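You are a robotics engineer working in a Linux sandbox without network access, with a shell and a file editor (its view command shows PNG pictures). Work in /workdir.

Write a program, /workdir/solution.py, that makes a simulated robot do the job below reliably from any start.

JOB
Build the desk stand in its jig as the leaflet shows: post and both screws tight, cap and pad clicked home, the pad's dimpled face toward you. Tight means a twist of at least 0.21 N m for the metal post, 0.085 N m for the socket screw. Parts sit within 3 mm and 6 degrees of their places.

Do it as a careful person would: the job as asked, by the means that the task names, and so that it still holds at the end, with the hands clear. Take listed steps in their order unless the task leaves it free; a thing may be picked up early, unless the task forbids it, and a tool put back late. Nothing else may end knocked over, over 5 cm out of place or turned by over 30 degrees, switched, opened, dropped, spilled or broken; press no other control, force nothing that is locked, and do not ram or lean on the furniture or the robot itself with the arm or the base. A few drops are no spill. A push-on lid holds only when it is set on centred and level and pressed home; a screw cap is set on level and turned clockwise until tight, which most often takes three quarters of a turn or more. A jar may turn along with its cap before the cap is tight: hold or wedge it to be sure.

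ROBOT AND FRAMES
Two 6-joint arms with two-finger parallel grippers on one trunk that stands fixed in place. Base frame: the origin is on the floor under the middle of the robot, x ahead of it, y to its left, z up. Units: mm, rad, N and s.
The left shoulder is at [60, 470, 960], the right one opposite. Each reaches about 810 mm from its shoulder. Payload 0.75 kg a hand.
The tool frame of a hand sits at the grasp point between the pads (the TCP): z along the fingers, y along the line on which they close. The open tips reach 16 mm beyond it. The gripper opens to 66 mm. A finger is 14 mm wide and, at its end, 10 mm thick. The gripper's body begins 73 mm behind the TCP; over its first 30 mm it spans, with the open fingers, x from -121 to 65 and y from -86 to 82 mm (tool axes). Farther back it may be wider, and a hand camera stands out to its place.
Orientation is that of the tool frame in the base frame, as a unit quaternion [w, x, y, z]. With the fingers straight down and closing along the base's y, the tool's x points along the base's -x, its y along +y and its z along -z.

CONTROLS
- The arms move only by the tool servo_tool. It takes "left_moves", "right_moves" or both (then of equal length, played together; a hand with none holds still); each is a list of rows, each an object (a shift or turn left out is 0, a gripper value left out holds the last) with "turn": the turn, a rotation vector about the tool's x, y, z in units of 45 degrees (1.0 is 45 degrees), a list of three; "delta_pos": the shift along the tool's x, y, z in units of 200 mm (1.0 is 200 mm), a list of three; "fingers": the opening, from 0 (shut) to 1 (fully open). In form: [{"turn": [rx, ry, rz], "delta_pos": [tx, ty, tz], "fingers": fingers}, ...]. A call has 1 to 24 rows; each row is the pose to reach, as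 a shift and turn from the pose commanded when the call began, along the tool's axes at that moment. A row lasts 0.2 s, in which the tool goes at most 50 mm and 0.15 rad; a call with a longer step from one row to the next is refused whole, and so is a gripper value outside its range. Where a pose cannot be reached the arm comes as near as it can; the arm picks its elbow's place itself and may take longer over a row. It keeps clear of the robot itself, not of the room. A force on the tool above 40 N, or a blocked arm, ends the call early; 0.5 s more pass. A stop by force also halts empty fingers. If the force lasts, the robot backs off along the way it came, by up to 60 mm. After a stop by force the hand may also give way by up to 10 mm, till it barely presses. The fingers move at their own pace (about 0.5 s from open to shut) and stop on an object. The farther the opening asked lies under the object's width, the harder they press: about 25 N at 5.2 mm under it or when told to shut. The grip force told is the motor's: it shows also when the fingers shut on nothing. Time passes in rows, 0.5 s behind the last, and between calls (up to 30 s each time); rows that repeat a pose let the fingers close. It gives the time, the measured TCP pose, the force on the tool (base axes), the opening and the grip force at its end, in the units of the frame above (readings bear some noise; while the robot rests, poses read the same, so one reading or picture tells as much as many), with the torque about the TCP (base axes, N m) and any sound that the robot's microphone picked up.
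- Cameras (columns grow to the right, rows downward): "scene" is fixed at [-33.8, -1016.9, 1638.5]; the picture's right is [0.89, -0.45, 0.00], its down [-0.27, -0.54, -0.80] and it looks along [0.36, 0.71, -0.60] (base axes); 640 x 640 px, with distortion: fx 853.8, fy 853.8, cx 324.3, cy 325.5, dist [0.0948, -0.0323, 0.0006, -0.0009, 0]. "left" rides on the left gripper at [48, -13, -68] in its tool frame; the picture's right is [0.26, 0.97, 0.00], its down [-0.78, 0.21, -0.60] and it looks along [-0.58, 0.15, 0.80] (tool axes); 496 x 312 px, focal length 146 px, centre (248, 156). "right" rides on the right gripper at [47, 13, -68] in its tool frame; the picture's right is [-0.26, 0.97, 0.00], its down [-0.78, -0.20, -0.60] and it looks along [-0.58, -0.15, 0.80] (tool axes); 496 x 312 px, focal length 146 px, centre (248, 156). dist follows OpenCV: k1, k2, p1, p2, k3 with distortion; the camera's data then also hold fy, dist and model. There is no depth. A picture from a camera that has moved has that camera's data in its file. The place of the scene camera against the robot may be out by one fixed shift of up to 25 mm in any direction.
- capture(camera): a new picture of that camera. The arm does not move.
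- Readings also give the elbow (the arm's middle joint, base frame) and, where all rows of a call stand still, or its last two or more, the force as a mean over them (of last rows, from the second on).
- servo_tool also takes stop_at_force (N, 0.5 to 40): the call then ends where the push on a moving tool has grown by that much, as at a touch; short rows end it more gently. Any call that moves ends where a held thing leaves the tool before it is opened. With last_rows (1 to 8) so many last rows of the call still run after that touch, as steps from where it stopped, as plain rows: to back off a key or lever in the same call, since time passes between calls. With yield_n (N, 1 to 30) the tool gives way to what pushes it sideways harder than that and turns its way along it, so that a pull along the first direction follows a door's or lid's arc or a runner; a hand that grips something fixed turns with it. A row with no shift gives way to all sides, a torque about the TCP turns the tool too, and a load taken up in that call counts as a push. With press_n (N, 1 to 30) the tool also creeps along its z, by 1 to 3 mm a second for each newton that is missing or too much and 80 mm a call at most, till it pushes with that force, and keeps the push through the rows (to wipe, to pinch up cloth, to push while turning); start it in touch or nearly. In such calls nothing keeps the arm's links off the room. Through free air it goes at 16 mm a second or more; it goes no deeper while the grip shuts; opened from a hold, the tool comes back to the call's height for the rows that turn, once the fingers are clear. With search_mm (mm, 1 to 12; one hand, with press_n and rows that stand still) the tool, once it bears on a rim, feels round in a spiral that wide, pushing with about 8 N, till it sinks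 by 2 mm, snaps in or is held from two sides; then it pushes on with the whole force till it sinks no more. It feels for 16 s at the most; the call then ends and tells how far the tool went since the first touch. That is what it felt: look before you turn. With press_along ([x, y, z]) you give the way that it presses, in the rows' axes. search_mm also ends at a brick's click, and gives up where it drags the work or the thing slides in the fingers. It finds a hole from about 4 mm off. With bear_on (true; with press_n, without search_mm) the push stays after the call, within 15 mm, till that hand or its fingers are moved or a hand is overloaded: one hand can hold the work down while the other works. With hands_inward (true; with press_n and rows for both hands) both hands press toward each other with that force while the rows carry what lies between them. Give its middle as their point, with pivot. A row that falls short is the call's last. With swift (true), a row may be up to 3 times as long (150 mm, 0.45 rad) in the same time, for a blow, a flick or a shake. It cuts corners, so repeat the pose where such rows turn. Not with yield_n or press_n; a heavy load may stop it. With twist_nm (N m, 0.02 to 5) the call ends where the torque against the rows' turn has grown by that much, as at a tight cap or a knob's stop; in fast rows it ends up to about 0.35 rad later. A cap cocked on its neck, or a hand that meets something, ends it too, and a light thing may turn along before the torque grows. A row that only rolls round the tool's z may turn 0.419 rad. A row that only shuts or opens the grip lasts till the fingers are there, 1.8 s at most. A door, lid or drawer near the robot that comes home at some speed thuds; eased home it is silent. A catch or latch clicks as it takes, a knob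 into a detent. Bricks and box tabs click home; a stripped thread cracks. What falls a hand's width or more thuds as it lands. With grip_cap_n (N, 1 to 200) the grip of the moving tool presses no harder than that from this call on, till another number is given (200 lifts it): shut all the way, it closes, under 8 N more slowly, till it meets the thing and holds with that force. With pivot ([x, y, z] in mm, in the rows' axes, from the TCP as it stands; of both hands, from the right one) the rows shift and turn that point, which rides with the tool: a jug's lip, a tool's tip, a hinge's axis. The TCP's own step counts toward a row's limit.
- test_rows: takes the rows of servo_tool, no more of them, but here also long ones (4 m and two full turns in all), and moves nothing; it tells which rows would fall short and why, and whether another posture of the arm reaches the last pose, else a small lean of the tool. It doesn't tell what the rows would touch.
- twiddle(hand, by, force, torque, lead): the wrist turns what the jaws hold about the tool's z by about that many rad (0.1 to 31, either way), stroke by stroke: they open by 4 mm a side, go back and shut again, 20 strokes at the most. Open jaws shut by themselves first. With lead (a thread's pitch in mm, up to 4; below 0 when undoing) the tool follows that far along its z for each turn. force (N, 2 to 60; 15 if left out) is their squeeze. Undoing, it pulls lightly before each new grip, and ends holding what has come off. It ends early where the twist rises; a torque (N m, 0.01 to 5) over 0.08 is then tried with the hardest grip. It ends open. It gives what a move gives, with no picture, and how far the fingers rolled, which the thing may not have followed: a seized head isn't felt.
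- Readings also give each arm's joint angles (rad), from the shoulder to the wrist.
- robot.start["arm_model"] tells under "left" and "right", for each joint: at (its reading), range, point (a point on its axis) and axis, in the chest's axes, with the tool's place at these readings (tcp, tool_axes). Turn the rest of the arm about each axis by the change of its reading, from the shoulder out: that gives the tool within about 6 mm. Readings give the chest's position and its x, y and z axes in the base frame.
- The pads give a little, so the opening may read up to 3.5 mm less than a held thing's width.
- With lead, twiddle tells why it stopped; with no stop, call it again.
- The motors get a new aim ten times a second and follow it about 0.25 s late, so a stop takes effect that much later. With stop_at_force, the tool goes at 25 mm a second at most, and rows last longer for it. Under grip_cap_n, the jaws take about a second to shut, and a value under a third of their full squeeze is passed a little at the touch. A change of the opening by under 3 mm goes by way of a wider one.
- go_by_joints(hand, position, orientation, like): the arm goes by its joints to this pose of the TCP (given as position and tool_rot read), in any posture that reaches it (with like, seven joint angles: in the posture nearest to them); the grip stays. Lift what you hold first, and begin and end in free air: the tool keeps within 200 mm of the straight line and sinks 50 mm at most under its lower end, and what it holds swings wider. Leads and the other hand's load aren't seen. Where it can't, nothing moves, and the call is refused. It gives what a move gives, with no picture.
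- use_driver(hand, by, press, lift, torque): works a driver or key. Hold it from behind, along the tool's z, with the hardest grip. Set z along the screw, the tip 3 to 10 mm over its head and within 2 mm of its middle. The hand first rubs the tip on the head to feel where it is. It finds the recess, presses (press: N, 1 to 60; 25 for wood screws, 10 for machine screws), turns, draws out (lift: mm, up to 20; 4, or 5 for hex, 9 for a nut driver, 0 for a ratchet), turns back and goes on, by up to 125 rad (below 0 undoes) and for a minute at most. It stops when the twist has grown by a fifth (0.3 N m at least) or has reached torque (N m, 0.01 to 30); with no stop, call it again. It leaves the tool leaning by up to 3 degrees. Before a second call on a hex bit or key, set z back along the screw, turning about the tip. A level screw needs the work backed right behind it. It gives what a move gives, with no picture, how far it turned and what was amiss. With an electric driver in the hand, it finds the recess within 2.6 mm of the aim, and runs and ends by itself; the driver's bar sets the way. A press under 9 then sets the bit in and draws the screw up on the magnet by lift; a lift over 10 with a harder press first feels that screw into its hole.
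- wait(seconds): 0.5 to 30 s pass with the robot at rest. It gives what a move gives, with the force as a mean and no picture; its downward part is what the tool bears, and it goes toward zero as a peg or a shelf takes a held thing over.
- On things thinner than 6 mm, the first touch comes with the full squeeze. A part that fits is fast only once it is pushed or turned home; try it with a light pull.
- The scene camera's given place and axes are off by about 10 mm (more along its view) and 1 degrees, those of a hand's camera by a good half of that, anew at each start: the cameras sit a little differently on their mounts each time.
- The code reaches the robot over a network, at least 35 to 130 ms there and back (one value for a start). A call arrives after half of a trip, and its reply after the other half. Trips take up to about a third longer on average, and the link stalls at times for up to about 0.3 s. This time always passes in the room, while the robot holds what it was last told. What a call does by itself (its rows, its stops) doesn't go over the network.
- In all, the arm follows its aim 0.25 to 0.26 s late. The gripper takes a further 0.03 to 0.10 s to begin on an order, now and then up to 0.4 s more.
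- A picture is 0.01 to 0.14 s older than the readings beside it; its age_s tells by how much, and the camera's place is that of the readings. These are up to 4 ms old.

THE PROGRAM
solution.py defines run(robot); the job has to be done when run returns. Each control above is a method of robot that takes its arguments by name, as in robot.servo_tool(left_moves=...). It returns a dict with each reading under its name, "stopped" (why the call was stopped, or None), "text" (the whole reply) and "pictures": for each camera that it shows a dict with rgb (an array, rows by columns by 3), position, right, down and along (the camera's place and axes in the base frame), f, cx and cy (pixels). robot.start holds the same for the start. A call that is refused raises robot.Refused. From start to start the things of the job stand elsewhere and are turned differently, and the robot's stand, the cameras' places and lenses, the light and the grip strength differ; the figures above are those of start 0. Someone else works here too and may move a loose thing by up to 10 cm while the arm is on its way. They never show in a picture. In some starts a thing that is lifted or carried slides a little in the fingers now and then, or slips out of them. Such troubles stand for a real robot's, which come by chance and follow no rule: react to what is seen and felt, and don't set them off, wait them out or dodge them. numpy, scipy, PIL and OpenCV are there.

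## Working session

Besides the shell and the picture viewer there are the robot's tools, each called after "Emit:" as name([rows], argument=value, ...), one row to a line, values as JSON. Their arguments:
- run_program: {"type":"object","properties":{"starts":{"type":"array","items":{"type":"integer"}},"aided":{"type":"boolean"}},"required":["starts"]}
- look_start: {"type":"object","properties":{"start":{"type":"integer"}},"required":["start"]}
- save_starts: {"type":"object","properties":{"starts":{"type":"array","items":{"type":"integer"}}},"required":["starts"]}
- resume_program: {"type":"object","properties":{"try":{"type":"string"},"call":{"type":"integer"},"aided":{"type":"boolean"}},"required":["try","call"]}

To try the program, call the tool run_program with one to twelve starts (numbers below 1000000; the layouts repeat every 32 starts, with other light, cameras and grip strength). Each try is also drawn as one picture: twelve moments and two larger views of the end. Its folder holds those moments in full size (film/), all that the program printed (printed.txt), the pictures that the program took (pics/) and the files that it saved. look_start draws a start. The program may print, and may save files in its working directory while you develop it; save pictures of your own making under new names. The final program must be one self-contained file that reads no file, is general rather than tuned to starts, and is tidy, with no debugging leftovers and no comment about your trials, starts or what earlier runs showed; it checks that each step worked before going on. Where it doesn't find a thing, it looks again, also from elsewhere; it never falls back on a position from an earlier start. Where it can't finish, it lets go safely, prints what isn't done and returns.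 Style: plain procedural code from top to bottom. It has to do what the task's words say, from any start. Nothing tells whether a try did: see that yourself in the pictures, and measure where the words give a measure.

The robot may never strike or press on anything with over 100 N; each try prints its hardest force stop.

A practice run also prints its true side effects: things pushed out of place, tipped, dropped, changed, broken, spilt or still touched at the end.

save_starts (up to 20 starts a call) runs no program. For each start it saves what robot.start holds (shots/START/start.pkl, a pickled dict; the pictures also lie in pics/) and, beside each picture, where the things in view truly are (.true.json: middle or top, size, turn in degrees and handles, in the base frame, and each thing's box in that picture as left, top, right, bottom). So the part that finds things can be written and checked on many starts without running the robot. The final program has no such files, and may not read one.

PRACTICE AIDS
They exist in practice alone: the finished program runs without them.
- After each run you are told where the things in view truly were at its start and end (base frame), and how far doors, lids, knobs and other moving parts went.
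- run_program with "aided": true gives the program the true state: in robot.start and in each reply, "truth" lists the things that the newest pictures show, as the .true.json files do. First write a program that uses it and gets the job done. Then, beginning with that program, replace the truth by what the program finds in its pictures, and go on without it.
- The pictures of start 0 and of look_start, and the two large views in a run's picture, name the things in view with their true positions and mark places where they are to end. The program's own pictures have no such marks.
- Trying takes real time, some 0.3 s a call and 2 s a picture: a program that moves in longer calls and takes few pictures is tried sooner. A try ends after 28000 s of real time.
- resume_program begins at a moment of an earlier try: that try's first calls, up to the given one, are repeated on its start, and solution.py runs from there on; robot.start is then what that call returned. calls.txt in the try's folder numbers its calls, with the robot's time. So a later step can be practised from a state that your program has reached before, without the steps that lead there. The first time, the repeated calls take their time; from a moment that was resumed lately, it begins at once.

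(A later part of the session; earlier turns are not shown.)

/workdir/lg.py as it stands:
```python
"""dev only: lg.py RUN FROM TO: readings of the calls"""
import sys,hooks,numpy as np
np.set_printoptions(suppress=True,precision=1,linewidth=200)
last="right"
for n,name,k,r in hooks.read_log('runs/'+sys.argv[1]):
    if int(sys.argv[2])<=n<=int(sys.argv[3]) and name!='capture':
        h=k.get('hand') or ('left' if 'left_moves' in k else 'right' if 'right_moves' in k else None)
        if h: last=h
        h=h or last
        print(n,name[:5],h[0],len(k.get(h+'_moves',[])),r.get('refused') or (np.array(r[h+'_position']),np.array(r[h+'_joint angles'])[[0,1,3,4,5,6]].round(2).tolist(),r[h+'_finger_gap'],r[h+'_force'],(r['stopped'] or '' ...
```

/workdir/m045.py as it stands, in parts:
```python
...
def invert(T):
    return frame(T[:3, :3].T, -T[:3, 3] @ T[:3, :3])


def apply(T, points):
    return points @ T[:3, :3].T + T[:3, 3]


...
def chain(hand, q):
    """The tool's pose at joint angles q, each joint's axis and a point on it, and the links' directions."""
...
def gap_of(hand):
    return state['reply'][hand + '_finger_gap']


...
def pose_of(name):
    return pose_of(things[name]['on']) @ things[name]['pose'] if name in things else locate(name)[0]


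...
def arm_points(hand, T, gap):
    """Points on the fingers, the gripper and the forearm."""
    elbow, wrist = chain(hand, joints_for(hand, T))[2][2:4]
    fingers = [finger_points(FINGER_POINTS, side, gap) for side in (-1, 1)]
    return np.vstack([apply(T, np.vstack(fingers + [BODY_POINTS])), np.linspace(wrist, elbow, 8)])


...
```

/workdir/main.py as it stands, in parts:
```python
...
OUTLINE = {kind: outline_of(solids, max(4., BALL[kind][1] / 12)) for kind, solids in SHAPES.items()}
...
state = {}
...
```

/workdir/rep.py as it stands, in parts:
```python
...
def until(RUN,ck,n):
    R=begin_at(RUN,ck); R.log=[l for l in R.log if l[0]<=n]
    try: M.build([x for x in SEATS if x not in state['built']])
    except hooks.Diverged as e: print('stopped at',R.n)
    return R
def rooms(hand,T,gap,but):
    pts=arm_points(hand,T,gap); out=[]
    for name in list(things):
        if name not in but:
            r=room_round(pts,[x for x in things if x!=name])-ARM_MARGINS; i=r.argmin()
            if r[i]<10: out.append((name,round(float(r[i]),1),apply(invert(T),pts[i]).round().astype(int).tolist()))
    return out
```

Emit:
run_program(starts=[0,3,4,6,7,9,11,14,30,10], aided=true)

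```text
start 0: the program ran to its end; ended at 2036 s after 1602 calls; force stops 0; side effects: none; picture: runs/045_start0/film.png
truly, at the start (base frame, mm): foot plate middle [363.0, 71.0, 776.0], turned 0.0 degrees; steel weight middle [525.0, 226.0, 769.0], turned -91.0 degrees; steel weight middle [522.0, 131.0, 769.0], turned -91.0 degrees; base dome middle [404.0, 213.0, 766.0], turned 24.0 degrees; grip sleeve middle [627.0, 192.0, 790.0], turned 33.0 degrees; arm collar middle [376.0, -308.0, 765.0], turned -114.0 degrees; swivel arm middle [553.0, -270.0, 766.0], turned 162.0 degrees; pad holder middle [461.0, -293.0, 766.0], turned 103.0 degrees; nylon washer middle [558.0, 54.0, 767.0], turned -90.0 degrees; brass cup washer middle [558.0, -32.0, 769.0], turned -90.0 degrees; nylon washer middle [558.0, 11.0, 767.0], turned -90.0 degrees; brass cup washer middle [558.0, -75.0, 769.0], turned -90.0 degrees; metal post middle [445.0, 314.0, 805.0], turned 137.0 degrees; post cap middle [432.0, -410.0, 757.0], turned -170.0 degrees; sample charging pad middle [585.0, -443.0, 820.0], turned -91.0 degrees; socket screw middle [596.0, 127.0, 759.0], turned -139.0 degrees
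truly, at the end (base frame, mm): foot plate middle [410.0, -45.0, 784.0], turned -90.0 degrees; base dome middle [416.0, -45.0, 778.0], turned -19.0 degrees; grip sleeve middle [416.0, -45.0, 835.0], turned 5.0 degrees; arm collar middle [416.0, -65.0, 892.0], turned -89.0 degrees; swivel arm middle [416.0, -138.0, 908.0], turned -91.0 degrees; pad holder middle [415.0, -199.0, 924.0], turned -90.0 degrees; nylon washer middle [416.0, -94.0, 890.0], turned -90.0 degrees; brass cup washer middle [416.0, -94.0, 908.0], turned -83.0 degrees; brass cup washer middle [415.0, -183.0, 925.0], turned 117.0 degrees; post cap middle [415.0, -45.0, 904.0], turned -120.0 degrees; sample charging pad middle [415.0, -216.0, 981.0], turned -90.0 degrees; socket screw middle [415.0, -183.0, 925.0], turned -163.0 degrees; socket screw middle [416.0, -94.0, 908.0], turned 138.0 degrees; bottom shell middle [385.0, -609.0, 771.0], turned 0.0 degrees; blue test lead middle [426.0, 470.0, 752.0]; green test lead middle [426.0, 382.0, 752.0]

start 3: the program ran to its end; ended at 1436 s after 954 calls; force stops 0; side effects: none; picture: runs/045_start3/film.png
truly, at the start (base frame, mm): foot plate middle [317.0, 69.0, 776.0], turned -61.0 degrees; steel weight middle [478.0, 196.0, 769.0], turned -88.0 degrees; steel weight middle [481.0, 101.0, 769.0], turned -88.0 degrees; base dome middle [362.0, 226.0, 766.0], turned 138.0 degrees; grip sleeve middle [666.0, 180.0, 790.0], turned -136.0 degrees; arm collar middle [296.0, -354.0, 765.0], turned -107.0 degrees; swivel arm middle [279.0, -94.0, 766.0], turned 77.0 degrees; pad holder middle [324.0, -482.0, 766.0], turned -161.0 degrees; nylon washer middle [543.0, -61.0, 767.0], turned -95.0 degrees; brass cup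 washer middle [535.0, -147.0, 769.0], turned -95.0 degrees; nylon washer middle [539.0, -104.0, 767.0], turned -95.0 degrees; brass cup washer middle [531.0, -190.0, 769.0], turned -95.0 degrees; metal post middle [561.0, 263.0, 805.0], turned 8.0 degrees; post cap middle [394.0, -341.0, 757.0], turned -92.0 degrees; sample charging pad middle [551.0, -434.0, 820.0], turned -89.0 degrees; socket screw middle [566.0, 106.0, 759.0], turned -64.0 degrees
truly, at the end (base frame, mm): foot plate middle [359.0, -95.0, 784.0], turned -91.0 degrees; base dome middle [366.0, -95.0, 778.0], turned 123.0 degrees; grip sleeve middle [365.0, -96.0, 835.0], turned -165.0 degrees; arm collar middle [364.0, -116.0, 892.0], turned -95.0 degrees; swivel arm middle [279.0, -94.0, 766.0], turned 77.0 degrees; pad holder middle [324.0, -482.0, 766.0], turned -161.0 degrees; brass cup washer middle [535.0, -147.0, 769.0], turned -95.0 degrees; brass cup washer middle [531.0, -190.0, 769.0], turned -95.0 degrees; sample charging pad middle [551.0, -434.0, 820.0], turned -89.0 degrees; socket screw middle [566.0, 106.0, 759.0], turned -64.0 degrees; hex key middle [488.0, -418.0, 770.0], turned -89.0 degrees; purple test lead middle [376.0, 508.0, 752.0]; blue test lead middle [376.0, 420.0, 752.0]; tool board middle [518.0, -435.0, 775.0], turned -89.0 degrees; green test lead middle [376.0, 332.0, 752.0]; bottom shell middle [335.0, -659.0, 771.0], turned 0.0 degrees
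[775] Trouble: the nylon1 is not on its seat
[805] Trouble: the nylon1 slipped out
[935] Trouble: the nylon1 is not to be seen
enough time 954 8

start 4: the program ran to its end; ended at 2066 s after 1700 calls; force stops 0; side effects: none; picture: runs/045_start4/film.png
truly, at the start (base frame, mm): foot plate middle [353.0, 133.0, 776.0], turned -74.0 degrees; steel weight middle [465.0, 225.0, 769.0], turned -90.0 degrees; steel weight middle [465.0, 130.0, 769.0], turned -90.0 degrees; base dome middle [299.0, 304.0, 766.0], turned 90.0 degrees; grip sleeve middle [546.0, 228.0, 790.0], turned 110.0 degrees; arm collar middle [281.0, -231.0, 765.0], turned 91.0 degrees; swivel arm middle [355.0, -372.0, 766.0], turned -76.0 degrees; pad holder middle [451.0, -173.0, 766.0], turned 96.0 degrees; nylon washer middle [538.0, 53.0, 767.0], turned -90.0 degrees; brass cup washer middle [538.0, -33.0, 769.0], turned -90.0 degrees; nylon washer middle [538.0, 10.0, 767.0], turned -90.0 degrees; brass cup washer middle [537.0, -76.0, 769.0], turned -90.0 degrees; metal post middle [606.0, 216.0, 805.0], turned -1.0 degrees; post cap middle [375.0, -492.0, 757.0], turned 37.0 degrees; sample charging pad middle [542.0, -437.0, 820.0], turned -87.0 degrees; socket screw middle [350.0, -9.0, 767.0], turned -100.0 degrees
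truly, at the end (base frame, mm): foot plate middle [359.0, -45.0, 784.0], turned -90.0 degrees; base dome middle [365.0, -45.0, 778.0], turned 60.0 degrees; grip sleeve middle [364.0, -45.0, 835.0], turned 82.0 degrees; arm collar middle [365.0, -66.0, 892.0], turned -89.0 degrees; swivel arm middle [366.0, -140.0, 908.0], turned -90.0 degrees; pad holder middle [365.0, -201.0, 924.0], turned -91.0 degrees; nylon washer middle [366.0, -95.0, 890.0], turned -110.0 degrees; brass cup washer middle [365.0, -95.0, 908.0], turned -54.0 degrees; nylon washer middle [365.0, -184.0, 907.0], turned 96.0 degrees; brass cup washer middle [365.0, -184.0, 925.0], turned 72.0 degrees; post cap middle [365.0, -45.0, 905.0], turned 104.0 degrees; sample charging pad middle [366.0, -217.0, 981.0], turned -90.0 degrees; socket screw middle [365.0, -184.0, 925.0], turned -104.0 degrees; socket screw middle [366.0, -95.0, 908.0], turned -111.0 degrees; blue test lead middle [376.0, 470.0, 752.0]; bottom shell middle [335.0, -609.0, 771.0], turned 0.0 degrees

start 6: the program ran to its end; ended at 2029 s after 1746 calls; force stops 0; side effects: none; picture: runs/045_start6/film.png
truly, at the start (base frame, mm): foot plate middle [386.0, 150.0, 776.0], turned 108.0 degrees; steel weight middle [515.0, 225.0, 769.0], turned -90.0 degrees; steel weight middle [515.0, 130.0, 769.0], turned -90.0 degrees; base dome middle [396.0, 295.0, 766.0], turned -10.0 degrees; grip sleeve middle [634.0, 235.0, 790.0], turned 101.0 degrees; arm collar middle [385.0, -343.0, 765.0], turned 3.0 degrees; swivel arm middle [403.0, -501.0, 766.0], turned 9.0 degrees; pad holder middle [535.0, -287.0, 766.0], turned 94.0 degrees; nylon washer middle [545.0, 58.0, 767.0], turned -88.0 degrees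; brass cup washer middle [547.0, -28.0, 769.0], turned -88.0 degrees; nylon washer middle [546.0, 15.0, 767.0], turned -88.0 degrees; brass cup washer middle [548.0, -71.0, 769.0], turned -88.0 degrees; metal post middle [641.0, 171.0, 805.0], turned -132.0 degrees; post cap middle [336.0, -417.0, 757.0], turned 24.0 degrees; sample charging pad middle [601.0, -436.0, 820.0], turned -85.0 degrees; socket screw middle [533.0, -233.0, 759.0], turned 78.0 degrees
truly, at the end (base frame, mm): foot plate middle [409.0, -44.0, 784.0], turned -89.0 degrees; base dome middle [415.0, -44.0, 778.0], turned -41.0 degrees; grip sleeve middle [414.0, -44.0, 835.0], turned 59.0 degrees; arm collar middle [415.0, -64.0, 892.0], turned -89.0 degrees; swivel arm middle [416.0, -138.0, 908.0], turned -90.0 degrees; pad holder middle [415.0, -198.0, 924.0], turned -90.0 degrees; brass cup washer middle [416.0, -94.0, 908.0], turned -30.0 degrees; brass cup washer middle [415.0, -182.0, 925.0], turned 162.0 degrees; post cap middle [415.0, -44.0, 905.0], turned 57.0 degrees; sample charging pad middle [416.0, -215.0, 981.0], turned -90.0 degrees; socket screw middle [415.0, -182.0, 925.0], turned 93.0 degrees; socket screw middle [416.0, -94.0, 908.0], turned 20.0 degrees; bottom shell middle [385.0, -609.0, 771.0], turned 0.0 degrees; blue test lead middle [426.0, 470.0, 752.0]; green test lead middle [426.0, 382.0, 752.0]; purple test lead middle [426.0, 558.0, 752.0]

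start 7: the program ran to its end; ended at 2500 s after 1970 calls; force stops 0; side effects: none; picture: runs/045_start7/film.png
truly, at the start (base frame, mm): foot plate middle [389.0, 122.0, 776.0], turned -66.0 degrees; steel weight middle [515.0, 225.0, 769.0], turned -90.0 degrees; steel weight middle [515.0, 130.0, 769.0], turned -90.0 degrees; base dome middle [393.0, 259.0, 766.0], turned 74.0 degrees; grip sleeve middle [678.0, 235.0, 790.0], turned 163.0 degrees; arm collar middle [365.0, -419.0, 765.0], turned 81.0 degrees; swivel arm middle [432.0, -322.0, 766.0], turned -82.0 degrees; pad holder middle [563.0, -254.0, 766.0], turned -105.0 degrees; nylon washer middle [546.0, 36.0, 767.0], turned -89.0 degrees; brass cup washer middle [547.0, -50.0, 769.0], turned -89.0 degrees; nylon washer middle [546.0, -7.0, 767.0], turned -89.0 degrees; brass cup washer middle [548.0, -93.0, 769.0], turned -89.0 degrees; metal post middle [605.0, 235.0, 805.0], turned 22.0 degrees; post cap middle [371.0, -295.0, 757.0], turned 18.0 degrees; sample charging pad middle [579.0, -420.0, 820.0], turned -87.0 degrees; socket screw middle [472.0, -4.0, 767.0], turned 137.0 degrees
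truly, at the end (base frame, mm): foot plate middle [410.0, -45.0, 784.0], turned -90.0 degrees; base dome middle [416.0, -44.0, 778.0], turned 44.0 degrees; grip sleeve middle [416.0, -44.0, 835.0], turned 119.0 degrees; arm collar middle [416.0, -65.0, 892.0], turned -90.0 degrees; swivel arm middle [416.0, -140.0, 908.0], turned -91.0 degrees; pad holder middle [415.0, -200.0, 924.0], turned -90.0 degrees; brass cup washer middle [416.0, -94.0, 908.0], turned 153.0 degrees; nylon washer middle [321.0, -321.0, 751.0], turned 65.0 degrees; brass cup washer middle [415.0, -184.0, 925.0], turned -60.0 degrees; post cap middle [416.0, -45.0, 904.0], turned 60.0 degrees; sample charging pad middle [416.0, -215.0, 981.0], turned -90.0 degrees; socket screw middle [416.0, -95.0, 908.0], turned 91.0 degrees; socket screw middle [415.0, -184.0, 924.0], turned 86.0 degrees; bottom shell middle [385.0, -609.0, 771.0], turned 0.0 degrees; blue test lead middle [426.0, 470.0, 752.0]; green test lead middle [426.0, 382.0, 752.0]

start 9: the program ran to its end; ended at 2437 s after 1879 calls; force stops 0; side effects: none; picture: runs/045_start9/film.png
truly, at the start (base frame, mm): foot plate middle [364.0, 118.0, 776.0], turned 141.0 degrees; steel weight middle [502.0, 241.0, 769.0], turned -78.0 degrees; steel weight middle [522.0, 149.0, 769.0], turned -78.0 degrees; base dome middle [375.0, 268.0, 766.0], turned -155.0 degrees; grip sleeve middle [647.0, 176.0, 790.0], turned -55.0 degrees; arm collar middle [362.0, -392.0, 765.0], turned -29.0 degrees; swivel arm middle [701.0, -393.0, 766.0], turned -36.0 degrees; pad holder middle [351.0, -502.0, 766.0], turned -59.0 degrees; nylon washer middle [520.0, 55.0, 767.0], turned -90.0 degrees; brass cup washer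 middle [520.0, -31.0, 769.0], turned -90.0 degrees; nylon washer middle [520.0, 12.0, 767.0], turned -90.0 degrees; brass cup washer middle [520.0, -74.0, 769.0], turned -90.0 degrees; metal post middle [451.0, -50.0, 805.0], turned -148.0 degrees; post cap middle [537.0, -246.0, 757.0], turned -39.0 degrees; sample charging pad middle [524.0, -402.0, 820.0], turned -93.0 degrees; hex key middle [463.0, -381.0, 770.0], turned -93.0 degrees
truly, at the end (base frame, mm): foot plate middle [359.0, -44.0, 784.0], turned -90.0 degrees; base dome middle [366.0, -44.0, 778.0], turned 175.0 degrees; grip sleeve middle [366.0, -44.0, 835.0], turned -98.0 degrees; arm collar middle [365.0, -64.0, 892.0], turned -90.0 degrees; swivel arm middle [365.0, -138.0, 908.0], turned -90.0 degrees; pad holder middle [365.0, -199.0, 924.0], turned -90.0 degrees; brass cup washer middle [365.0, -94.0, 908.0], turned 149.0 degrees; nylon washer middle [366.0, -182.0, 907.0], turned 21.0 degrees; brass cup washer middle [365.0, -182.0, 925.0], turned -65.0 degrees; post cap middle [365.0, -44.0, 905.0], turned -22.0 degrees; sample charging pad middle [366.0, -216.0, 981.0], turned -90.0 degrees; socket screw middle [365.0, -182.0, 925.0], turned -104.0 degrees; socket screw middle [365.0, -94.0, 908.0], turned -66.0 degrees; blue test lead middle [376.0, 470.0, 752.0]; bottom shell middle [335.0, -609.0, 771.0], turned 0.0 degrees; green test lead middle [376.0, 382.0, 752.0]

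start 11: the program ran to its end; ended at 2272 s after 1817 calls; force stops 0; side effects: none; picture: runs/045_start11/film.png
truly, at the start (base frame, mm): foot plate middle [414.0, 86.0, 776.0], turned -79.0 degrees; steel weight middle [584.0, 234.0, 769.0], turned -91.0 degrees; steel weight middle [582.0, 139.0, 769.0], turned -91.0 degrees; base dome middle [384.0, 263.0, 766.0], turned -55.0 degrees; grip sleeve middle [501.0, 237.0, 790.0], turned -37.0 degrees; arm collar middle [359.0, -339.0, 765.0], turned 124.0 degrees; swivel arm middle [459.0, -369.0, 766.0], turned -88.0 degrees; pad holder middle [536.0, -269.0, 766.0], turned 27.0 degrees; nylon washer middle [531.0, 25.0, 767.0], turned -81.0 degrees; brass cup washer middle [544.0, -60.0, 769.0], turned -81.0 degrees; nylon washer middle [538.0, -18.0, 767.0], turned -81.0 degrees; brass cup washer middle [551.0, -103.0, 769.0], turned -81.0 degrees; metal post middle [664.0, 143.0, 805.0], turned -6.0 degrees; post cap middle [452.0, -471.0, 757.0], turned -126.0 degrees; sample charging pad middle [638.0, -430.0, 820.0], turned -92.0 degrees; socket screw middle [619.0, -153.0, 759.0], turned 72.0 degrees
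truly, at the end (base frame, mm): foot plate middle [409.0, -46.0, 784.0], turned -90.0 degrees; base dome middle [416.0, -46.0, 778.0], turned -85.0 degrees; grip sleeve middle [416.0, -46.0, 835.0], turned -68.0 degrees; arm collar middle [416.0, -66.0, 892.0], turned -89.0 degrees; swivel arm middle [416.0, -140.0, 908.0], turned -91.0 degrees; pad holder middle [415.0, -201.0, 924.0], turned -90.0 degrees; nylon washer middle [417.0, -95.0, 890.0], turned -100.0 degrees; brass cup washer middle [416.0, -96.0, 908.0], turned 164.0 degrees; nylon washer middle [415.0, -185.0, 907.0], turned -76.0 degrees; brass cup washer middle [415.0, -185.0, 925.0], turned -64.0 degrees; post cap middle [415.0, -46.0, 904.0], turned -77.0 degrees; sample charging pad middle [415.0, -218.0, 981.0], turned -91.0 degrees; socket screw middle [415.0, -185.0, 925.0], turned 77.0 degrees; socket screw middle [417.0, -96.0, 908.0], turned -179.0 degrees; bottom shell middle [385.0, -609.0, 771.0], turned 0.0 degrees; blue test lead middle [426.0, 470.0, 752.0]

start 14: the program ran to its end; ended at 1721 s after 1177 calls; force stops 2, the hardest at 40 N; side effects: ds collar on the floor; ds washer1 on the floor; picture: runs/045_start14/film.png
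truly, at the start (base frame, mm): foot plate middle [399.0, 103.0, 776.0], turned -70.0 degrees; steel weight middle [530.0, 259.0, 769.0], turned -81.0 degrees; steel weight middle [545.0, 165.0, 769.0], turned -81.0 degrees; base dome middle [388.0, 231.0, 766.0], turned -88.0 degrees; grip sleeve middle [685.0, 111.0, 790.0], turned -142.0 degrees; arm collar middle [389.0, -361.0, 765.0], turned -146.0 degrees; swivel arm middle [474.0, -337.0, 766.0], turned -92.0 degrees; pad holder middle [535.0, -246.0, 766.0], turned 71.0 degrees; nylon washer middle [553.0, 44.0, 767.0], turned -97.0 degrees; brass cup washer middle [543.0, -41.0, 769.0], turned -97.0 degrees; nylon washer middle [548.0, 1.0, 767.0], turned -97.0 degrees; brass cup washer middle [537.0, -84.0, 769.0], turned -97.0 degrees; metal post middle [365.0, 312.0, 805.0], turned -91.0 degrees; post cap middle [395.0, -471.0, 757.0], turned 13.0 degrees; sample charging pad middle [600.0, -395.0, 820.0], turned -90.0 degrees; socket screw middle [618.0, 27.0, 759.0], turned 97.0 degrees
truly, at the end (base frame, mm): foot plate middle [418.0, -46.0, 787.0], turned -82.0 degrees; base dome middle [424.0, -45.0, 781.0], turned -104.0 degrees; grip sleeve middle [420.0, -46.0, 838.0], turned -159.0 degrees; swivel arm middle [385.0, -121.0, 780.0], turned 55.0 degrees; pad holder middle [535.0, -246.0, 766.0], turned 71.0 degrees; brass cup washer middle [413.0, -98.0, 769.0], turned -59.0 degrees; nylon washer middle [547.0, 0.0, 767.0], turned -97.0 degrees; brass cup washer middle [537.0, -85.0, 769.0], turned -97.0 degrees; metal post middle [420.0, -46.0, 853.0], turned -128.0 degrees; post cap middle [374.0, -415.0, 758.0], turned -98.0 degrees; sample charging pad middle [600.0, -395.0, 820.0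], turned -90.0 degrees; socket screw middle [330.0, -320.0, 754.0], turned 170.0 degrees; socket screw middle [618.0, 27.0, 759.0], turned 97.0 degrees; weight board middle [537.0, 212.0, 761.0], turned -81.0 degrees; green test lead middle [426.0, 382.0, 752.0]; green small plug middle [538.0, 362.0, 753.0], turned -90.0 degrees
[93] Trouble: the fingers missed the screw1
[925] Trouble: an arm was stopped
[928] Trouble: an arm was stopped
[1010] Trouble: the cup1 is not on its seat
[1135] Trouble: the cup1 is not to be seen
enough time 1177 10

start 30: the program ran to its end; ended at 2298 s after 1775 calls; force stops 0; side effects: none; picture: runs/045_start30/film.png
truly, at the start (base frame, mm): foot plate middle [396.0, 128.0, 776.0], turned 50.0 degrees; steel weight middle [515.0, 225.0, 769.0], turned -90.0 degrees; steel weight middle [515.0, 130.0, 769.0], turned -90.0 degrees; base dome middle [391.0, 301.0, 766.0], turned -178.0 degrees; grip sleeve middle [629.0, 277.0, 790.0], turned -164.0 degrees; arm collar middle [407.0, -370.0, 765.0], turned 45.0 degrees; swivel arm middle [545.0, -231.0, 766.0], turned 22.0 degrees; pad holder middle [748.0, -332.0, 766.0], turned 98.0 degrees; nylon washer middle [570.0, 55.0, 767.0], turned -90.0 degrees; brass cup washer middle [570.0, -31.0, 769.0], turned -90.0 degrees; nylon washer middle [570.0, 12.0, 767.0], turned -90.0 degrees; brass cup washer middle [570.0, -74.0, 769.0], turned -90.0 degrees; metal post middle [544.0, 304.0, 805.0], turned 124.0 degrees; post cap middle [343.0, -501.0, 757.0], turned 151.0 degrees; sample charging pad middle [598.0, -393.0, 820.0], turned -91.0 degrees; socket screw middle [481.0, 23.0, 759.0], turned 128.0 degrees
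truly, at the end (base frame, mm): foot plate middle [409.0, -45.0, 784.0], turned -90.0 degrees; base dome middle [415.0, -45.0, 778.0], turned 152.0 degrees; grip sleeve middle [415.0, -45.0, 835.0], turned 154.0 degrees; arm collar middle [416.0, -66.0, 892.0], turned -88.0 degrees; swivel arm middle [416.0, -140.0, 908.0], turned -91.0 degrees; pad holder middle [415.0, -201.0, 924.0], turned -90.0 degrees; nylon washer middle [416.0, -95.0, 890.0], turned -101.0 degrees; brass cup washer middle [417.0, -96.0, 908.0], turned -139.0 degrees; nylon washer middle [415.0, -184.0, 907.0], turned -90.0 degrees; brass cup washer middle [415.0, -184.0, 925.0], turned 124.0 degrees; metal post middle [415.0, -45.0, 850.0], turned 71.0 degrees; post cap middle [416.0, -45.0, 905.0], turned -153.0 degrees; sample charging pad middle [416.0, -218.0, 981.0], turned -90.0 degrees; socket screw middle [415.0, -184.0, 925.0], turned -104.0 degrees; bottom shell middle [385.0, -609.0, 771.0], turned 0.0 degrees; blue test lead middle [426.0, 470.0, 752.0]
[1231] DRAGGED 1 est[ 571 -393  759] err(6.1 1.0 0.2) tilt 0 yaw -91/-91 
[1252] DRAGGED 1 est[ 539 -395  759] err(6.1 -1.4 -0.2) tilt 0 yaw -91/-91 
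[1702] DRAGGED -1 est[ 577 -393  758] err(8.1 0.9 -1.0) tilt 0 yaw -91/-91

start 10: the program ran to its end; ended at 891 s after 444 calls; force stops 0; side effects: none; picture: runs/045_start10/film.png
truly, at the start (base frame, mm): foot plate middle [405.0, 108.0, 776.0], turned -74.0 degrees; steel weight middle [522.0, 235.0, 769.0], turned -86.0 degrees; steel weight middle [528.0, 140.0, 769.0], turned -86.0 degrees; base dome middle [404.0, 269.0, 766.0], turned -99.0 degrees; grip sleeve middle [652.0, 262.0, 790.0], turned 140.0 degrees; arm collar middle [351.0, -291.0, 765.0], turned -36.0 degrees; swivel arm middle [445.0, -382.0, 766.0], turned -93.0 degrees; pad holder middle [574.0, -255.0, 766.0], turned -166.0 degrees; nylon washer middle [572.0, 58.0, 767.0], turned -97.0 degrees; brass cup washer middle [561.0, -27.0, 769.0], turned -97.0 degrees; nylon washer middle [567.0, 16.0, 767.0], turned -97.0 degrees; brass cup washer middle [556.0, -70.0, 769.0], turned -97.0 degrees; metal post middle [611.0, 174.0, 805.0], turned -154.0 degrees; post cap middle [369.0, -484.0, 757.0], turned 93.0 degrees; sample charging pad middle [587.0, -409.0, 820.0], turned -93.0 degrees; fastener board middle [559.0, -46.0, 761.0], turned -97.0 degrees
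truly, at the end (base frame, mm): foot plate middle [409.0, -45.0, 784.0], turned -90.0 degrees; steel weight middle [415.0, -45.0, 765.0], turned -119.0 degrees; steel weight middle [528.0, 141.0, 769.0], turned -76.0 degrees; base dome middle [404.0, 269.0, 766.0], turned -99.0 degrees; grip sleeve middle [652.0, 262.0, 790.0], turned 140.0 degrees; arm collar middle [351.0, -291.0, 765.0], turned -36.0 degrees; swivel arm middle [445.0, -382.0, 766.0], turned -93.0 degrees; pad holder middle [574.0, -255.0, 766.0], turned -166.0 degrees; nylon washer middle [572.0, 58.0, 767.0], turned -97.0 degrees; brass cup washer middle [561.0, -27.0, 769.0], turned -97.0 degrees; nylon washer middle [567.0, 16.0, 767.0], turned -97.0 degrees; brass cup washer middle [556.0, -70.0, 769.0], turned -97.0 degrees; metal post middle [611.0, 174.0, 805.0], turned -154.0 degrees; post cap middle [369.0, -484.0, 757.0], turned 93.0 degrees; sample charging pad middle [587.0, -409.0, 820.0], turned -93.0 degrees; socket screw middle [321.0, 28.0, 759.0], turned 26.0 degrees
[230] Trouble: the weight2 slipped out
[334] Trouble: the weight2 is not to be seen
[438] Trouble: the weight2 is not to be seen
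enough time 444 2
```

```bash
cd /workdir; cat tt.sh part.sh; ./part.sh 045_start14 foot all | cut -c1-200 | head -70
```

```text
#!/bin/bash
# tt.sh RUN FROM TO [all]: trace lines
awk -v a=${2:-0} -v b=${3:-99999} 'match($0,/\[[0-9]+\]/){n=substr($0,RSTART+1,RLENGTH-2)+0} n>=a&&n<=b' runs/$1/trace.txt | if [ -z "$4" ]; then grep -v "^\[[0-9]*\]   \| CK "; else cat; fi | cut -c1-${W:-190}
#!/bin/bash
# part.sh RUN PART [all]: trace of one part's step
python - "$@" <<'P' | cut -c1-${W:-175}
import sys,re
run,part=sys.argv[1:3]; L=open(f'/workdir/runs/{run}/trace.txt').read().split('\n'); blocks=[[]]
for l in L:
    blocks[-1].append(l)
    if ' CK ' in l and 'hover' not in l: blocks.append([])
b=next((b for b in blocks if b and f' CK {part} ' in b[-1]),blocks[-1])
for l in b:
    if len(sys.argv)>3 or not re.match(r'\[\d+\]   ',l) and ' CK ' not in l: print(l)
P
[135] PLAN foot left cost 2.3 tilt 18 w 15.6  
[138]   look l foot:0.66
[140]   look l foot:0.62
[140] approach foot True 0.62 est[403 111 750] err(-1.7 6.3 -0.0) tilt 0 yaw -69/-70
[142]   look l foot:0.54
[148]   settle 2 (-0.3 0.3 0.7) trim (-1.2 0.6 -0.9) stretch 435
[149] grasp foot left gap 14.8 F 29.1
[151]   look l foot:0.56 in(10.5 -0.0 32.7) lean(0.8 -0.7) 
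[151] pick foot   gap 14.8 est[403 111 774] err(-1.9 6.4 0.2) tilt 0 yaw -70/-70
[153]   look l foot:0.57 in(10.5 -0.0 32.7) lean(0.2 -0.5) (-5.1 2.2 22.7)
[155]   look l foot:0.58 in(10.5 -0.0 32.7) lean(0.4 -0.2) (-0.2 1.0 10.9)
[155] bring foot  (-0.2 1.0 10.9) gap 14.8 est[415 -38 769] err(1.0 5.8 -0.0) tilt 0 yaw -89/-89
[155] CK foot_hover 318 500
[161]   settle 2 (-1.4 -0.2 -1.8) trim (-0.4 -1.0 2.8) stretch 557
[162]   look l foot:0.57 in(10.6 -0.0 32.6) lean(0.1 -0.3) (-0.5 -0.9 6.8)
[171]   settle 3 (-0.1 0.2 -0.5) trim (-0.4 -1.1 2.5) stretch 556
[172]   look l foot:0.56 in(10.6 -0.1 32.6) lean(0.0 -0.4) (0.9 -0.2 6.3)
[172] (-0.2 1.0 10.9) lined (0.9 -0.2 6.3) play (0.3 -0.1 0.4 0.0 -0.3 -0.3)
s6:3.2 s4:1.7 [177]   look l foot:0.53 in(10.2 -0.1 33.0) lean(-0.6 0.8) (0.4 0.5 0.7)
[177] enter foot True (0.4 0.5 0.7) gap 14.7 est[416 -39 759] err(0.7 5.3 -0.2) tilt 0 yaw -89/-90
s5:1.1 s2:-0.3 [181] lower foot True (-0.0 -1.0 -0.1) gap 14.7 est[415 -40 758] err(0.2 4.8 0.0) tilt 0 yaw -89/-90
[181] insert foot  (-0.0 -1.0 -0.1) gap 14.7 est[415 -40 758] err(0.2 4.8 0.0) tilt 0 yaw -89/-90
[184]   look l foot:0.57
[184] shows_seated foot True 0.57 lie(0.0 0.3 0.2 -0.6 0.2 -0.1) est[416 -39 758] err(0.6 5.8 0.2) tilt 0 yaw -89/-90
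[184] let_go foot True  est[416 -39 758] err(0.6 5.8 0.2) tilt 0 yaw -89/-90
[184] CK foot 344 519
```

```bash
cd /workdir && ./tt.sh 045_start10 200 444 | cut -c1-200 | head -60
```

```text
[200] glide (0.4 0.2 12.1)
s6:4.7 s5:4.5 s4:2.3 s2:0.0 [208] lower weight1 True (0.2 0.4 0.6) gap 54.3 est[416 -41 762] err(0.6 4.1 -0.5) tilt 0
[208] insert weight1  (0.2 0.4 0.6) gap 54.3 est[416 -41 762] err(0.6 4.1 -0.5) tilt 0
[211] shows_seated weight1 True 0.68 lie(0.1 0.1 0.5 0.0 -0.0 -29.9) est[415 -42 761] err(0.4 3.4 -0.5) tilt 0
[211] let_go weight1 True  est[415 -42 761] err(0.4 3.4 -0.5) tilt 0
[211] PLAN weight2 left cost 3.8 tilt 18 w 56  
[215] approach weight2 True 0.46 est[528 144 766] err(-0.2 3.6 0.0) tilt 0
[227] grasp weight2 left gap 55.6 F 30.1
[229] pick weight2   gap 55.6 est[527 145 789] err(0.9 2.5 -0.2) tilt 0
[230] order servo_tool RuntimeError('the weight2 slipped out') None
[230] !! Trouble: the weight2 slipped out
[247] seen_close weight2 False [528. 147. 768.] 36 42  
[256] seen_close weight2 False [418. -21. 754.] 38 27  
[260] seen_close weight2 False [434. -21. 754.] 37 24  
[313] seen_close weight2 False [528. 146. 768.] 36 44  
[319] seen_close weight2 False [654. 270. 750.] 16 9  
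[324] seen_close weight2 False [ 372. -482.  754.] 16 30  
[330] seen_close weight2 False [278. 220. 750.] 7 5  
[334] seen_close weight2 False [278. 406. 762.] 2 2  
[334] !! Trouble: the weight2 is not to be seen
[339] seen_close weight2 False [498.  97. 818.] 7 4  
[355] seen_close weight2 False [528. 145. 768.] 38 42  
[362] seen_close weight2 False [418. -21. 754.] 41 42  
[366] seen_close weight2 False [434. -21. 754.] 37 26  
[419] seen_close weight2 False [528. 146. 768.] 38 42  
[423] seen_close weight2 False [652. 270. 754.] 24 21  
[428] seen_close weight2 False [ 372. -482.  750.] 19 27  
[434] seen_close weight2 False [278. 212. 754.] 7 4  
[438] seen_close weight2 False [278. 406. 750.] 5 2  
[438] !! Trouble: the weight2 is not to be seen
[443] seen_close weight2 False [498.  97. 818.] 9 4  
[444] !! ENOUGH time
```

```bash
cd /workdir && ./tt.sh 045_start14 60 135 | cut -c1-200 | head -30; echo; ./tt.sh 045_start14 860 1015 all| cut -c1-200 | head -90
```

```text
[63] seen_close screw2 True [618.  36. 750.] 61 61 27 18 4 18 21 21 9 8 13 26 23 24 60  est[619  35 750] err(1.1 8.3 -0.0) tilt 0
[69] seen_close screw1 True [426. -96. 758.] 64 64 50 21 36 27 11 13 27 28 18 21 38 51 66  est[426 -95 758] err(1.8 5.5 -0.0) tilt 0
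[69] find_again screw1   est[426 -95 758] err(1.8 5.5 -0.0) tilt 0
[69] PLAN screw1 right cost 6.4 tilt 0 w 9.6  relay [ 335. -420.]
[73] approach screw1 True 0.66 est[425 -95 758] err(0.5 6.0 -0.0) tilt 0
[93] !! Trouble: the fingers missed the screw1
[100] seen_close screw1 True [424. -95. 758.] 15 14 11 22 7 54 65 41 24 7 3 23 26 16 68 LYING est[ 429 -100  761] err(11.5 -6.4 6.9) tilt 78
[100] find_again screw1   est[ 429 -100  761] err(11.5 -6.4 6.9) tilt 78
[100] PLAN screw1 right cost 13.4 tilt 78 w 18.5 LYING relay [ 339. -323.] lying
[104] approach screw1 True 0.48 est[424 -95 761] err(5.6 -1.5 6.9) tilt 78
[116] grasp screw1 right gap 17.4 F 28.6
[118] pick screw1   gap 17.4 est[424 -94 786] err(6.9 -1.1 5.1) tilt 81
s6:3.8 s4:0.7 [135]   look r screw1:0.59
[135] set_down screw1   est[ 339 -323  752] err(8.7 -3.0 6.5) tilt 78
[135] PLAN foot left cost 2.3 tilt 18 w 15.6  

[860]   look r arm:0.47 in(-32.4 -0.2 11.6) lean(0.2 -0.1) (-0.5 0.1 20.7)
[860] (-0.1 1.3 29.5) lined (-0.5 0.1 20.7) play (-0.5 -0.3 0.9 0.5 -1.7 -0.4)
s6:6.2 s3:0.0 s3:4.0 [866] enter arm True (0.1 -0.2 10.2) gap 16.9 est[417 -88 901] err(2.9 5.3 -0.2) tilt 2 yaw -89/-90
s6:4.6 s5:2.9 s3:2.1 [873] go_by_joints  pop F [-7.7, -8.1, 5.5] gap 16.9 (0.5 -1.3 0.2)
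s2:1.0 [874] lower arm True (1.0 -1.1 -0.9) gap 16.8 est[418 -89 890] err(2.9 5.4 0.8) tilt 3 yaw -89/-90
[874] insert arm  (1.0 -1.1 -0.9) gap 16.8 est[418 -89 890] err(2.9 5.4 0.8) tilt 3 yaw -89/-90
[877]   look r arm:0.54
[877] shows_seated arm True 0.54 lie(-0.0 0.5 1.6 0.5 0.5 0.3) est[416 -88 891] err(1.5 6.0 1.0) tilt 1 yaw -88/-90
[877] let_go arm True  est[416 -88 891] err(1.5 6.0 1.0) tilt 1 yaw -88/-90
[877] CK arm 1169 1302
[879]   look r cap:0.50
[881]   look r cap:0.52
[881] approach cap True 0.52 est[416 -38 899] err(1.3 6.2 0.9) tilt 1
[883]   look r cap:0.51
[892]   settle 3 (-0.6 0.5 -0.0) trim (-0.7 -0.2 1.2) stretch 543
[893] grasp cap right gap 37.4 F 29.5
s4:0.1 s4:0.2 s4:0.2 [901] wait  snap F [-3.0, -4.1, 11.5] gap 37.4 
s4:0.5 [901] press_home cap True  est[416 -38 899] err(0.3 6.3 1.9) tilt 0
[903] CK securearm 1198 1329
[903] PLAN cup1 right cost 5.8 tilt 30 w 22  
[905]   look r cup1:0.52
[907]   look r cup1:0.58
[907] approach cup1 True 0.58 est[544 -32 766] err(0.9 9.1 -0.1) tilt 0
[909]   look r cup1:0.58
[916] go_by_joints  pop F [2.1, 0.4, -6.6] gap 39.7 
[921]   settle 4 (0.2 0.1 0.0) trim (-1.0 0.3 0.3) stretch 551
[922] grasp cup1 right gap 20.4 F 28.8
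[924]   look r cup1:0.67 in(6.7 -0.0 16.3) lean(1.3 1.5) 
[924] pick cup1   gap 20.4 est[541 -34 782] err(1.3 9.0 0.2) tilt 1
[925] order servo_tool RuntimeError('an arm was stopped') None
[925] !! Trouble: an arm was stopped
[926] go_by_joints  thud F [-0.6, -1.3, -1.9] gap 20.4 
[928] order servo_tool RuntimeError('an arm was stopped') None
[928] !! Trouble: an arm was stopped
[931] servo_tool  thud, thud, thud, thud F [9.3, 8.4, -1.0] gap 20.4 
[932]   look r cup1:0.70 in(6.6 -0.0 16.4) lean(0.2 0.1) 
[942]   settle 3 (1.1 -0.8 4.2) trim (-4.6 -2.1 -5.0) stretch 548
s6:5.8 s6:0.5 [949]   look r cup1:0.56
[949] set_down cup1   est[545 -32 766] err(2.3 9.7 -0.1) tilt 3
[949] PLAN cup1 right cost 6.1 tilt 30 w 22  
[951]   look r cup1:0.52
[953]   look r cup1:0.60
[953] approach cup1 True 0.60 est[545 -32 766] err(2.5 9.6 -0.1) tilt 3
[955]   look r cup1:0.57
[964]   settle 3 (0.0 -0.4 -0.5) trim (-0.8 -0.0 0.9) stretch 552
[965] grasp cup1 right gap 21.0 F 29.5
[967]   look r cup1:0.59 in(6.3 -0.0 16.6) lean(1.6 1.0) 
[967] pick cup1   gap 21.0 est[545 -32 793] err(1.7 9.6 0.8) tilt 3
[969]   look r foot:0.20 dome:0.19 sleeve:0.22 collar:0.08 cap:0.18 cup1:0.62 in(6.3 -0.0 16.5) lean(-1.2 0.3) (-0.8 0.9 31.4)
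[971]   look r dome:0.18 sleeve:0.01 collar:0.06 cap:0.08 nylon1:0.00 arm:0.16 cup1:0.65 in(6.4 -0.0 16.5) lean(-0.9 0.5) (-0.4 0.2 12.4)
[971] bring cup1  (-0.4 0.2 12.4) gap 21.0 est[415 -88 915] err(2.3 7.1 -0.7) tilt 1
[971] CK cup1_hover 1278 1496
[977]   settle 2 (-0.0 0.1 0.5) trim (-0.3 -0.4 -0.5) stretch 438
[978]   look r dome:0.17 sleeve:0.02 collar:0.07 cap:0.16 nylon1:0.00 arm:0.15 cup1:0.64 in(6.4 -0.1 16.4) lean(-1.2 0.3) (-0.4 0.1 8.6)
[984]   settle 2 (0.3 -0.1 1.0) trim (-0.5 -0.0 -0.7) stretch 438
[985]   look r dome:0.18 sleeve:0.01 collar:0.08 cap:0.14 nylon1:0.00 arm:0.15 cup1:0.63 in(6.4 -0.1 16.4) lean(-1.2 0.3) (-0.2 -0.1 9.2)
[994]   settle 3 (0.2 0.8 -1.1) trim (-0.8 -0.6 0.3) stretch 437
[995]   look r dome:0.18 sleeve:0.02 collar:0.06 cap:0.19 nylon1:0.00 arm:0.11 cup1:0.63 in(6.5 -0.1 16.3) lean(-1.2 0.2) (-0.7 0.6 7.2)
[998]   settle 1 (-0.0 -0.3 0.1) trim (-0.8 -0.5 0.3) stretch 436
[999]   look r dome:0.16 sleeve:0.01 collar:0.05 cap:0.20 nylon1:0.00 arm:0.12 cup1:0.62 in(6.5 -0.1 16.3) lean(-1.1 0.2) (-1.0 -0.4 7.2)
[999] (-0.4 0.2 12.4) lined (-1.0 -0.4 7.2) play (0.2 0.6 -0.0 0.2 -1.1 0.2)
s6:5.8 s3:1.0 s2:2.6 [1005] insert cup1 1.126996333683337 (-0.7 -1.3 -2.2) gap 21.0 est[415 -89 901] err(3.1 7.5 -0.2) tilt 1
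[1008]   look r dome:0.21 sleeve:0.02 collar:0.02 cap:0.13 cup1:0.29
[1008] shows_seated cup1 False 0.29 lie(3.1 4.7 0.1 -2.2 1.6 14.8) est[421 -91 903] err(8.4 6.6 147.1) tilt 90
[1010]   look r foot:0.25 dome:0.20 sleeve:0.14 collar:0.11 cap:0.04 nylon1:0.13 arm:0.21
[1010]   look r foot:0.22 dome:0.20 sleeve:0.14 collar:0.10 cap:0.03 nylon1:0.14 arm:0.23 cup1:0.10
[1010] shows_seated cup1 False 0.10 lie(0.0 0.0 -0.0 0.0 0.0 15.4) est[417 -88 903] err(3.6 9.6 146.9) tilt 90
[1010] let_go cup1 False  est[417 -88 903] err(3.6 9.6 146.9) tilt 90
[1010] !! Trouble: the cup1 is not on its seat
[1011]   look r foot:0.20 dome:0.18 sleeve:0.11 collar:0.07 cap:0.03 nylon1:0.16 arm:0.23 cup1:0.19
[1011] shows_seated cup1 False 0.19 lie(0.0 0.0 -0.0 0.0 0.0 15.4) est[417 -88 903] err(3.5 9.6 146.9) tilt 90
[1013]   look r foot:0.25 dome:0.19 collar:0.16 cap:0.04 nylon1:0.16 arm:0.24
[1013]   look r foot:0.25 dome:0.20 collar:0.17 cap:0.03 nylon1:0.16 arm:0.24 cup1:0.19
[1013] shows_seated cup1 False 0.19 lie(0.0 0.0 -0.0 0.0 0.0 15.2) est[417 -89 903] err(4.2 9.3 146.9) tilt 90
[1015]   look r foot:0.21 dome:0.17 sleeve:0.16 collar:0.12 cap:0.20 arm:0.13
```

```bash
cd /workdir && python lg.py 045_start14 903 931 | cut -c1-220; cat > t44.py <<'EOF'
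from rep import *
for n in (909,913,916,922,924):
    until('045_start14','securearm',n); T=pose_of('right')
    print(n,T[:3,3].round(),'z',T[:3,2].round(2),'x',T[:3,0].round(2),rooms('right',T,gap_of('right'),['cup1']), 'elbow/wrist',chain('right',state['joints']['right'])[2][2:4].round().tolist())
EOF
python t44.py 2>&1 | grep -v stopped; ls runs/045_start14/film runs/045_start14 | head -50
```

```text
903 servo r 7 (array([417.5, -49.6, 938.3]), [0.87, 0.63, 1.05, -0.01, 1.32, -0.2], 53.6, [1.9, 1.7, -3.3], '')
904 servo r 15 (array([541.4, -40. , 811.7]), [0.75, 0.9, 1.04, -0.11, 0.71, 0.13], 39.7, [0.3, 0.6, 3.3], '')
906 servo r 6 (array([542.4, -41.6, 790.2]), [0.75, 0.94, 1.05, -0.11, 0.66, 0.13], 39.7, [1.4, 2.4, 2.8], '')
908 servo r 6 (array([542.2, -42.1, 784.8]), [0.75, 0.95, 1.06, -0.11, 0.64, 0.14], 39.7, [3.0, 1.4, 3.2], '')
910 go_by r 0 (array([540.5, -44.5, 789.3]), [0.75, 0.94, 1.05, -0.15, 0.68, 0.15], 39.7, [1.7, 1.5, -4.7], '')
911 go_by r 0 (array([540.6, -41.7, 784. ]), [0.75, 0.94, 1.07, -0.11, 0.64, 0.14], 39.7, [3.2, 1.7, 3.6], '')
912 wait r 0 (array([540.5, -41.9, 783.5]), [0.75, 0.94, 1.07, -0.11, 0.64, 0.14], 39.7, [3.1, 1.6, 3.2], '')
913 go_by r 0 (array([539.5, -44.8, 785.8]), [0.76, 0.94, 1.06, -0.16, 0.67, 0.16], 39.7, [3.1, 0.9, -5.2], '')
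914 go_by r 0 (array([539.7, -40.7, 780.7]), [0.75, 0.95, 1.07, -0.12, 0.63, 0.14], 39.7, [3.3, 3.3, 4.4], '')
915 wait r 0 (array([538.3, -41.9, 777.9]), [0.75, 0.95, 1.08, -0.11, 0.63, 0.14], 39.7, [-1.0, -0.1, 3.5], '')
916 go_by r 0 (array([537.9, -43.8, 784.4]), [0.76, 0.95, 1.05, -0.15, 0.69, 0.14], 39.7, [2.1, 0.4, -6.6], '')
917 go_by r 0 (array([538.2, -40.5, 780.1]), [0.75, 0.95, 1.07, -0.11, 0.64, 0.13], 39.7, [1.8, 2.6, 2.3], '')
918 wait r 0 (array([538. , -40.5, 779.6]), [0.75, 0.95, 1.07, -0.11, 0.63, 0.13], 39.7, [0.9, 1.9, 3.1], '')
919 go_by r 0 (array([538.1, -45. , 782.3]), [0.76, 0.95, 1.06, -0.15, 0.68, 0.14], 39.7, [3.3, 2.9, -8.2], '')
920 go_by r 0 (array([539.3, -41.2, 780.6]), [0.75, 0.95, 1.07, -0.12, 0.63, 0.13], 39.7, [0.5, 1.8, 3.0], '')
921 wait r 0 (array([539.2, -41.2, 780.1]), [0.75, 0.95, 1.07, -0.12, 0.63, 0.13], 39.7, [1.2, 2.2, 3.5], '')
922 servo r 2 (array([538.9, -41.2, 779.3]), [0.75, 0.95, 1.07, -0.1, 0.63, 0.12], 20.4, [-4.0, -2.4, 4.6], '')
923 servo r 7 (array([537.4, -43.7, 795.1]), [0.75, 0.92, 1.06, -0.1, 0.7, 0.1], 20.4, [4.2, 4.5, -10.9], '')
925 servo r 17 (array([527.1, -54.4, 799.8]), [0.75, 0.92, 1.02, -0.1, 0.84, 0.08], 20.4, [4.1, 2.9, -0.4], 'stopped in row 5 (right hand): the force on the tool passed its limit at 40 N (the readings are from after the 
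926 go_by r 0 (array([527.9, -55. , 799.5]), [0.75, 0.92, 1.02, -0.1, 0.84, 0.08], 20.4, [-0.6, -1.3, -1.9], '')
927 wait r 0 (array([528. , -55. , 799.6]), [0.75, 0.92, 1.02, -0.1, 0.84, 0.08], 20.4, [0.0, -0.2, -2.7], '')
928 servo r 12 (array([528. , -57.5, 806.9]), [0.75, 0.91, 1.01, -0.11, 0.87, 0.07], 20.4, [0.6, 0.1, -3.4], 'stopped in row 6 (right hand): the force on the tool passed its limit at 40 N (the readings are from after the
929 go_by r 0 (array([528. , -58.4, 806.6]), [0.75, 0.91, 1.01, -0.12, 0.88, 0.07], 20.4, [0.0, -1.4, -3.0], '')
930 wait r 0 (array([528.2, -58.5, 806.6]), [0.75, 0.91, 1.01, -0.12, 0.88, 0.07], 20.4, [-0.2, -1.4, -2.3], '')
931 servo r 12 (array([540.4, -42.4, 885.4]), [0.75, 0.79, 1.0, -0.1, 0.85, 0.11], 20.4, [9.3, 8.4, -1.0], '')
909 [544. -34. 789.] z [ 0.39  0.32 -0.86] x [-0.68 -0.53 -0.5 ] [('nylon2', 6.4, [-5, 30, 16]), ('sleeve', 9.4, [19, 86, -103]), ('arm', 9.6, [36, 25, -155]), ('collar', 9.1, [19, 86, -103])] elbow/wrist [[264.0, -281.0, 1088.0], [463.0, -96.0, 961.0]]
913 [544. -34. 788.] z [ 0.39  0.32 -0.86] x [-0.68 -0.53 -0.51] [('nylon1', 9.9, [36, 25, -155]), ('nylon2', 7.2, [-5, 30, 16]), ('cup2', 9.6, [12, -21, 2]), ('sleeve', 8.3, [19, 86, -103]), ('arm', 8.6, [36, 25, -155]), ('collar', 7.9, [19, 86, -103])] elbow/wrist [[264.0, -281.0, 1088.0], [462.0, -97.0, 959.0]]
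916 [541. -34. 783.] z [ 0.39  0.32 -0.86] x [-0.68 -0.53 -0.5 ] [('board', 7.2, [10, -30, 17]), ('nylon1', 8.2, [36, 25, -155]), ('nylon2', 8.7, [-5, 30, 17]), ('cup2', 4.7, [13, -35, -1]), ('sleeve', 7.2, [19, 67, -103]), ('arm', 6.9, [36, 25, -175]), ('collar', 5.5, [36, 25, -175])] elbow/wrist [[264.0, -280.0, 1086.0], [461.0, -96.0, 954.0]]
922 [542. -33. 784.] z [ 0.39  0.32 -0.86] x [-0.68 -0.54 -0.5 ] [('board', 2.8, [10, 10, 17]), ('nylon1', 9.2, [36, 25, -155]), ('cup2', 6.3, [13, -26, -1]), ('sleeve', 7.3, [19, 67, -103]), ('arm', 8.0, [36, 25, -155]), ('collar', 6.7, [36, 25, -175])] elbow/wrist [[264.0, -280.0, 1086.0], [462.0, -96.0, 955.0]]
924 [540. -35. 800.] z [ 0.37  0.3  -0.88] x [-0.67 -0.56 -0.48] [('sleeve', 4.5, [19, 86, -103]), ('post', 10.0, [19, 86, -103]), ('arm', 8.8, [36, 25, -155]), ('collar', 5.0, [19, 86, -103])] elbow/wrist [[261.0, -283.0, 1094.0], [462.0, -95.0, 974.0]]
runs/045_start14:
calls.txt
ck_arm.pkl
ck_arm_hover.pkl
ck_cap.pkl
ck_cap_hover.pkl
ck_clear_jig.pkl
ck_collar.pkl
ck_collar_hover.pkl
ck_cup1_hover.pkl
ck_dome.pkl
ck_dome_hover.pkl
ck_foot.pkl
ck_foot_hover.pkl
ck_nylon1.pkl
ck_nylon1_hover.pkl
ck_post.pkl
ck_post_hover.pkl
ck_securearm.pkl
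ck_sleeve.pkl
ck_sleeve_hover.pkl
ck_survey.pkl
ck_weight1.pkl
ck_weight1_hover.pkl
ck_weight2.pkl
ck_weight2_hover.pkl
film
film.png
log.pkl
o_0058_close_screw1.jpg
o_0063_close_screw2.jpg
o_0069_close_screw1.jpg
o_0100_close_screw1.jpg
o_0118_pick_screw1.jpg
o_0135_set_down_screw1.jpg
o_0151_pick_foot.jpg
o_0155_bring_foot.jpg
o_0184_seated_foot.jpg
o_0199_pick_weight1.jpg
o_0205_bring_weight1.jpg
o_0254_seated_weight1.jpg
o_0269_pick_weight2.jpg
o_0275_bring_weight2.jpg
o_0319_seated_weight2.jpg
o_0343_pick_dome.jpg
o_0349_bring_dome.jpg
o_0395_seated_dome.jpg
o_0410_pick_post.jpg
o_0414_bring_post.jpg
o_0443_seated_post.jpg
```

```bash
cd /workdir && cat > t44.py <<'EOF'
from rep import *
import cv2
ims=[]
for n in (912,915,925):
    until('045_start14','securearm',n); T=pose_of('right')
    im=np.full((560,1000,3),255,np.uint8)
    def put_(P,c,r):
        for x,y,z in P:
            cv2.circle(im,(int(250+1.8*x),int(500+1.8*z)),r,c,-1); cv2.circle(im,(int(750+1.8*y),int(500+1.8*z)),r,c,-1)
    for name,c in (('cap',(0,0,255)),('collar',(0,160,0)),('arm',(255,0,0)),('sleeve',(150,150,150))):
        P=apply(invert(T)@pose_of(name),OUTLINE[name]); put_(P,c,1)
        Q=P[(abs(P[:,1])<45)]
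        if len(Q): print(n,name,Q[Q[:,0].argmin()].round(),end=' ')
        print('near',P[np.hypot(P[:,0],P[:,1]).argmin()].round())
    put_(apply(invert(T),arm_points('right',T,gap_of('right'))),(0,0,0),2)
    ims.append(im)
cv2.imwrite('/workdir/v/a.png',np.vstack(ims[1:]))
EOF
python t44.py 2>&1 | grep -v stopped; ls runs/045_start14/film; grep -n "925\b\|915\b" runs/045_start14/calls.txt | cut -c1-150
```

```text
near [  22.   59. -155.]
912 collar [  52.   43. -145.] near [  53.   33. -166.]
912 arm [  47.   35. -160.] near [  48.   31. -161.]
near [  37.   58. -122.]
near [  18.   57. -159.]
915 collar [  46.   44. -148.] near [  50.   32. -170.]
915 arm [  43.   34. -164.] near [  45.   29. -165.]
near [  34.   57. -125.]
near [  24.   60. -129.]
925 collar [  57.   44. -116.] near [  30.   58. -114.]
925 arm [  55.   37. -132.] near [  56.   32. -133.]
near [ 35.  61. -94.]
00_0s.png
01_39s.png
02_80s.png
03_199s.png
04_310s.png
05_432s.png
06_593s.png
07_811s.png
08_1053s.png
09_1297s.png
10_1524s.png
11_1721s.png
647:647 915.7 s go_by_joints
915:915 1212.8 s wait
925:925 1223.5 s servo_tool
```

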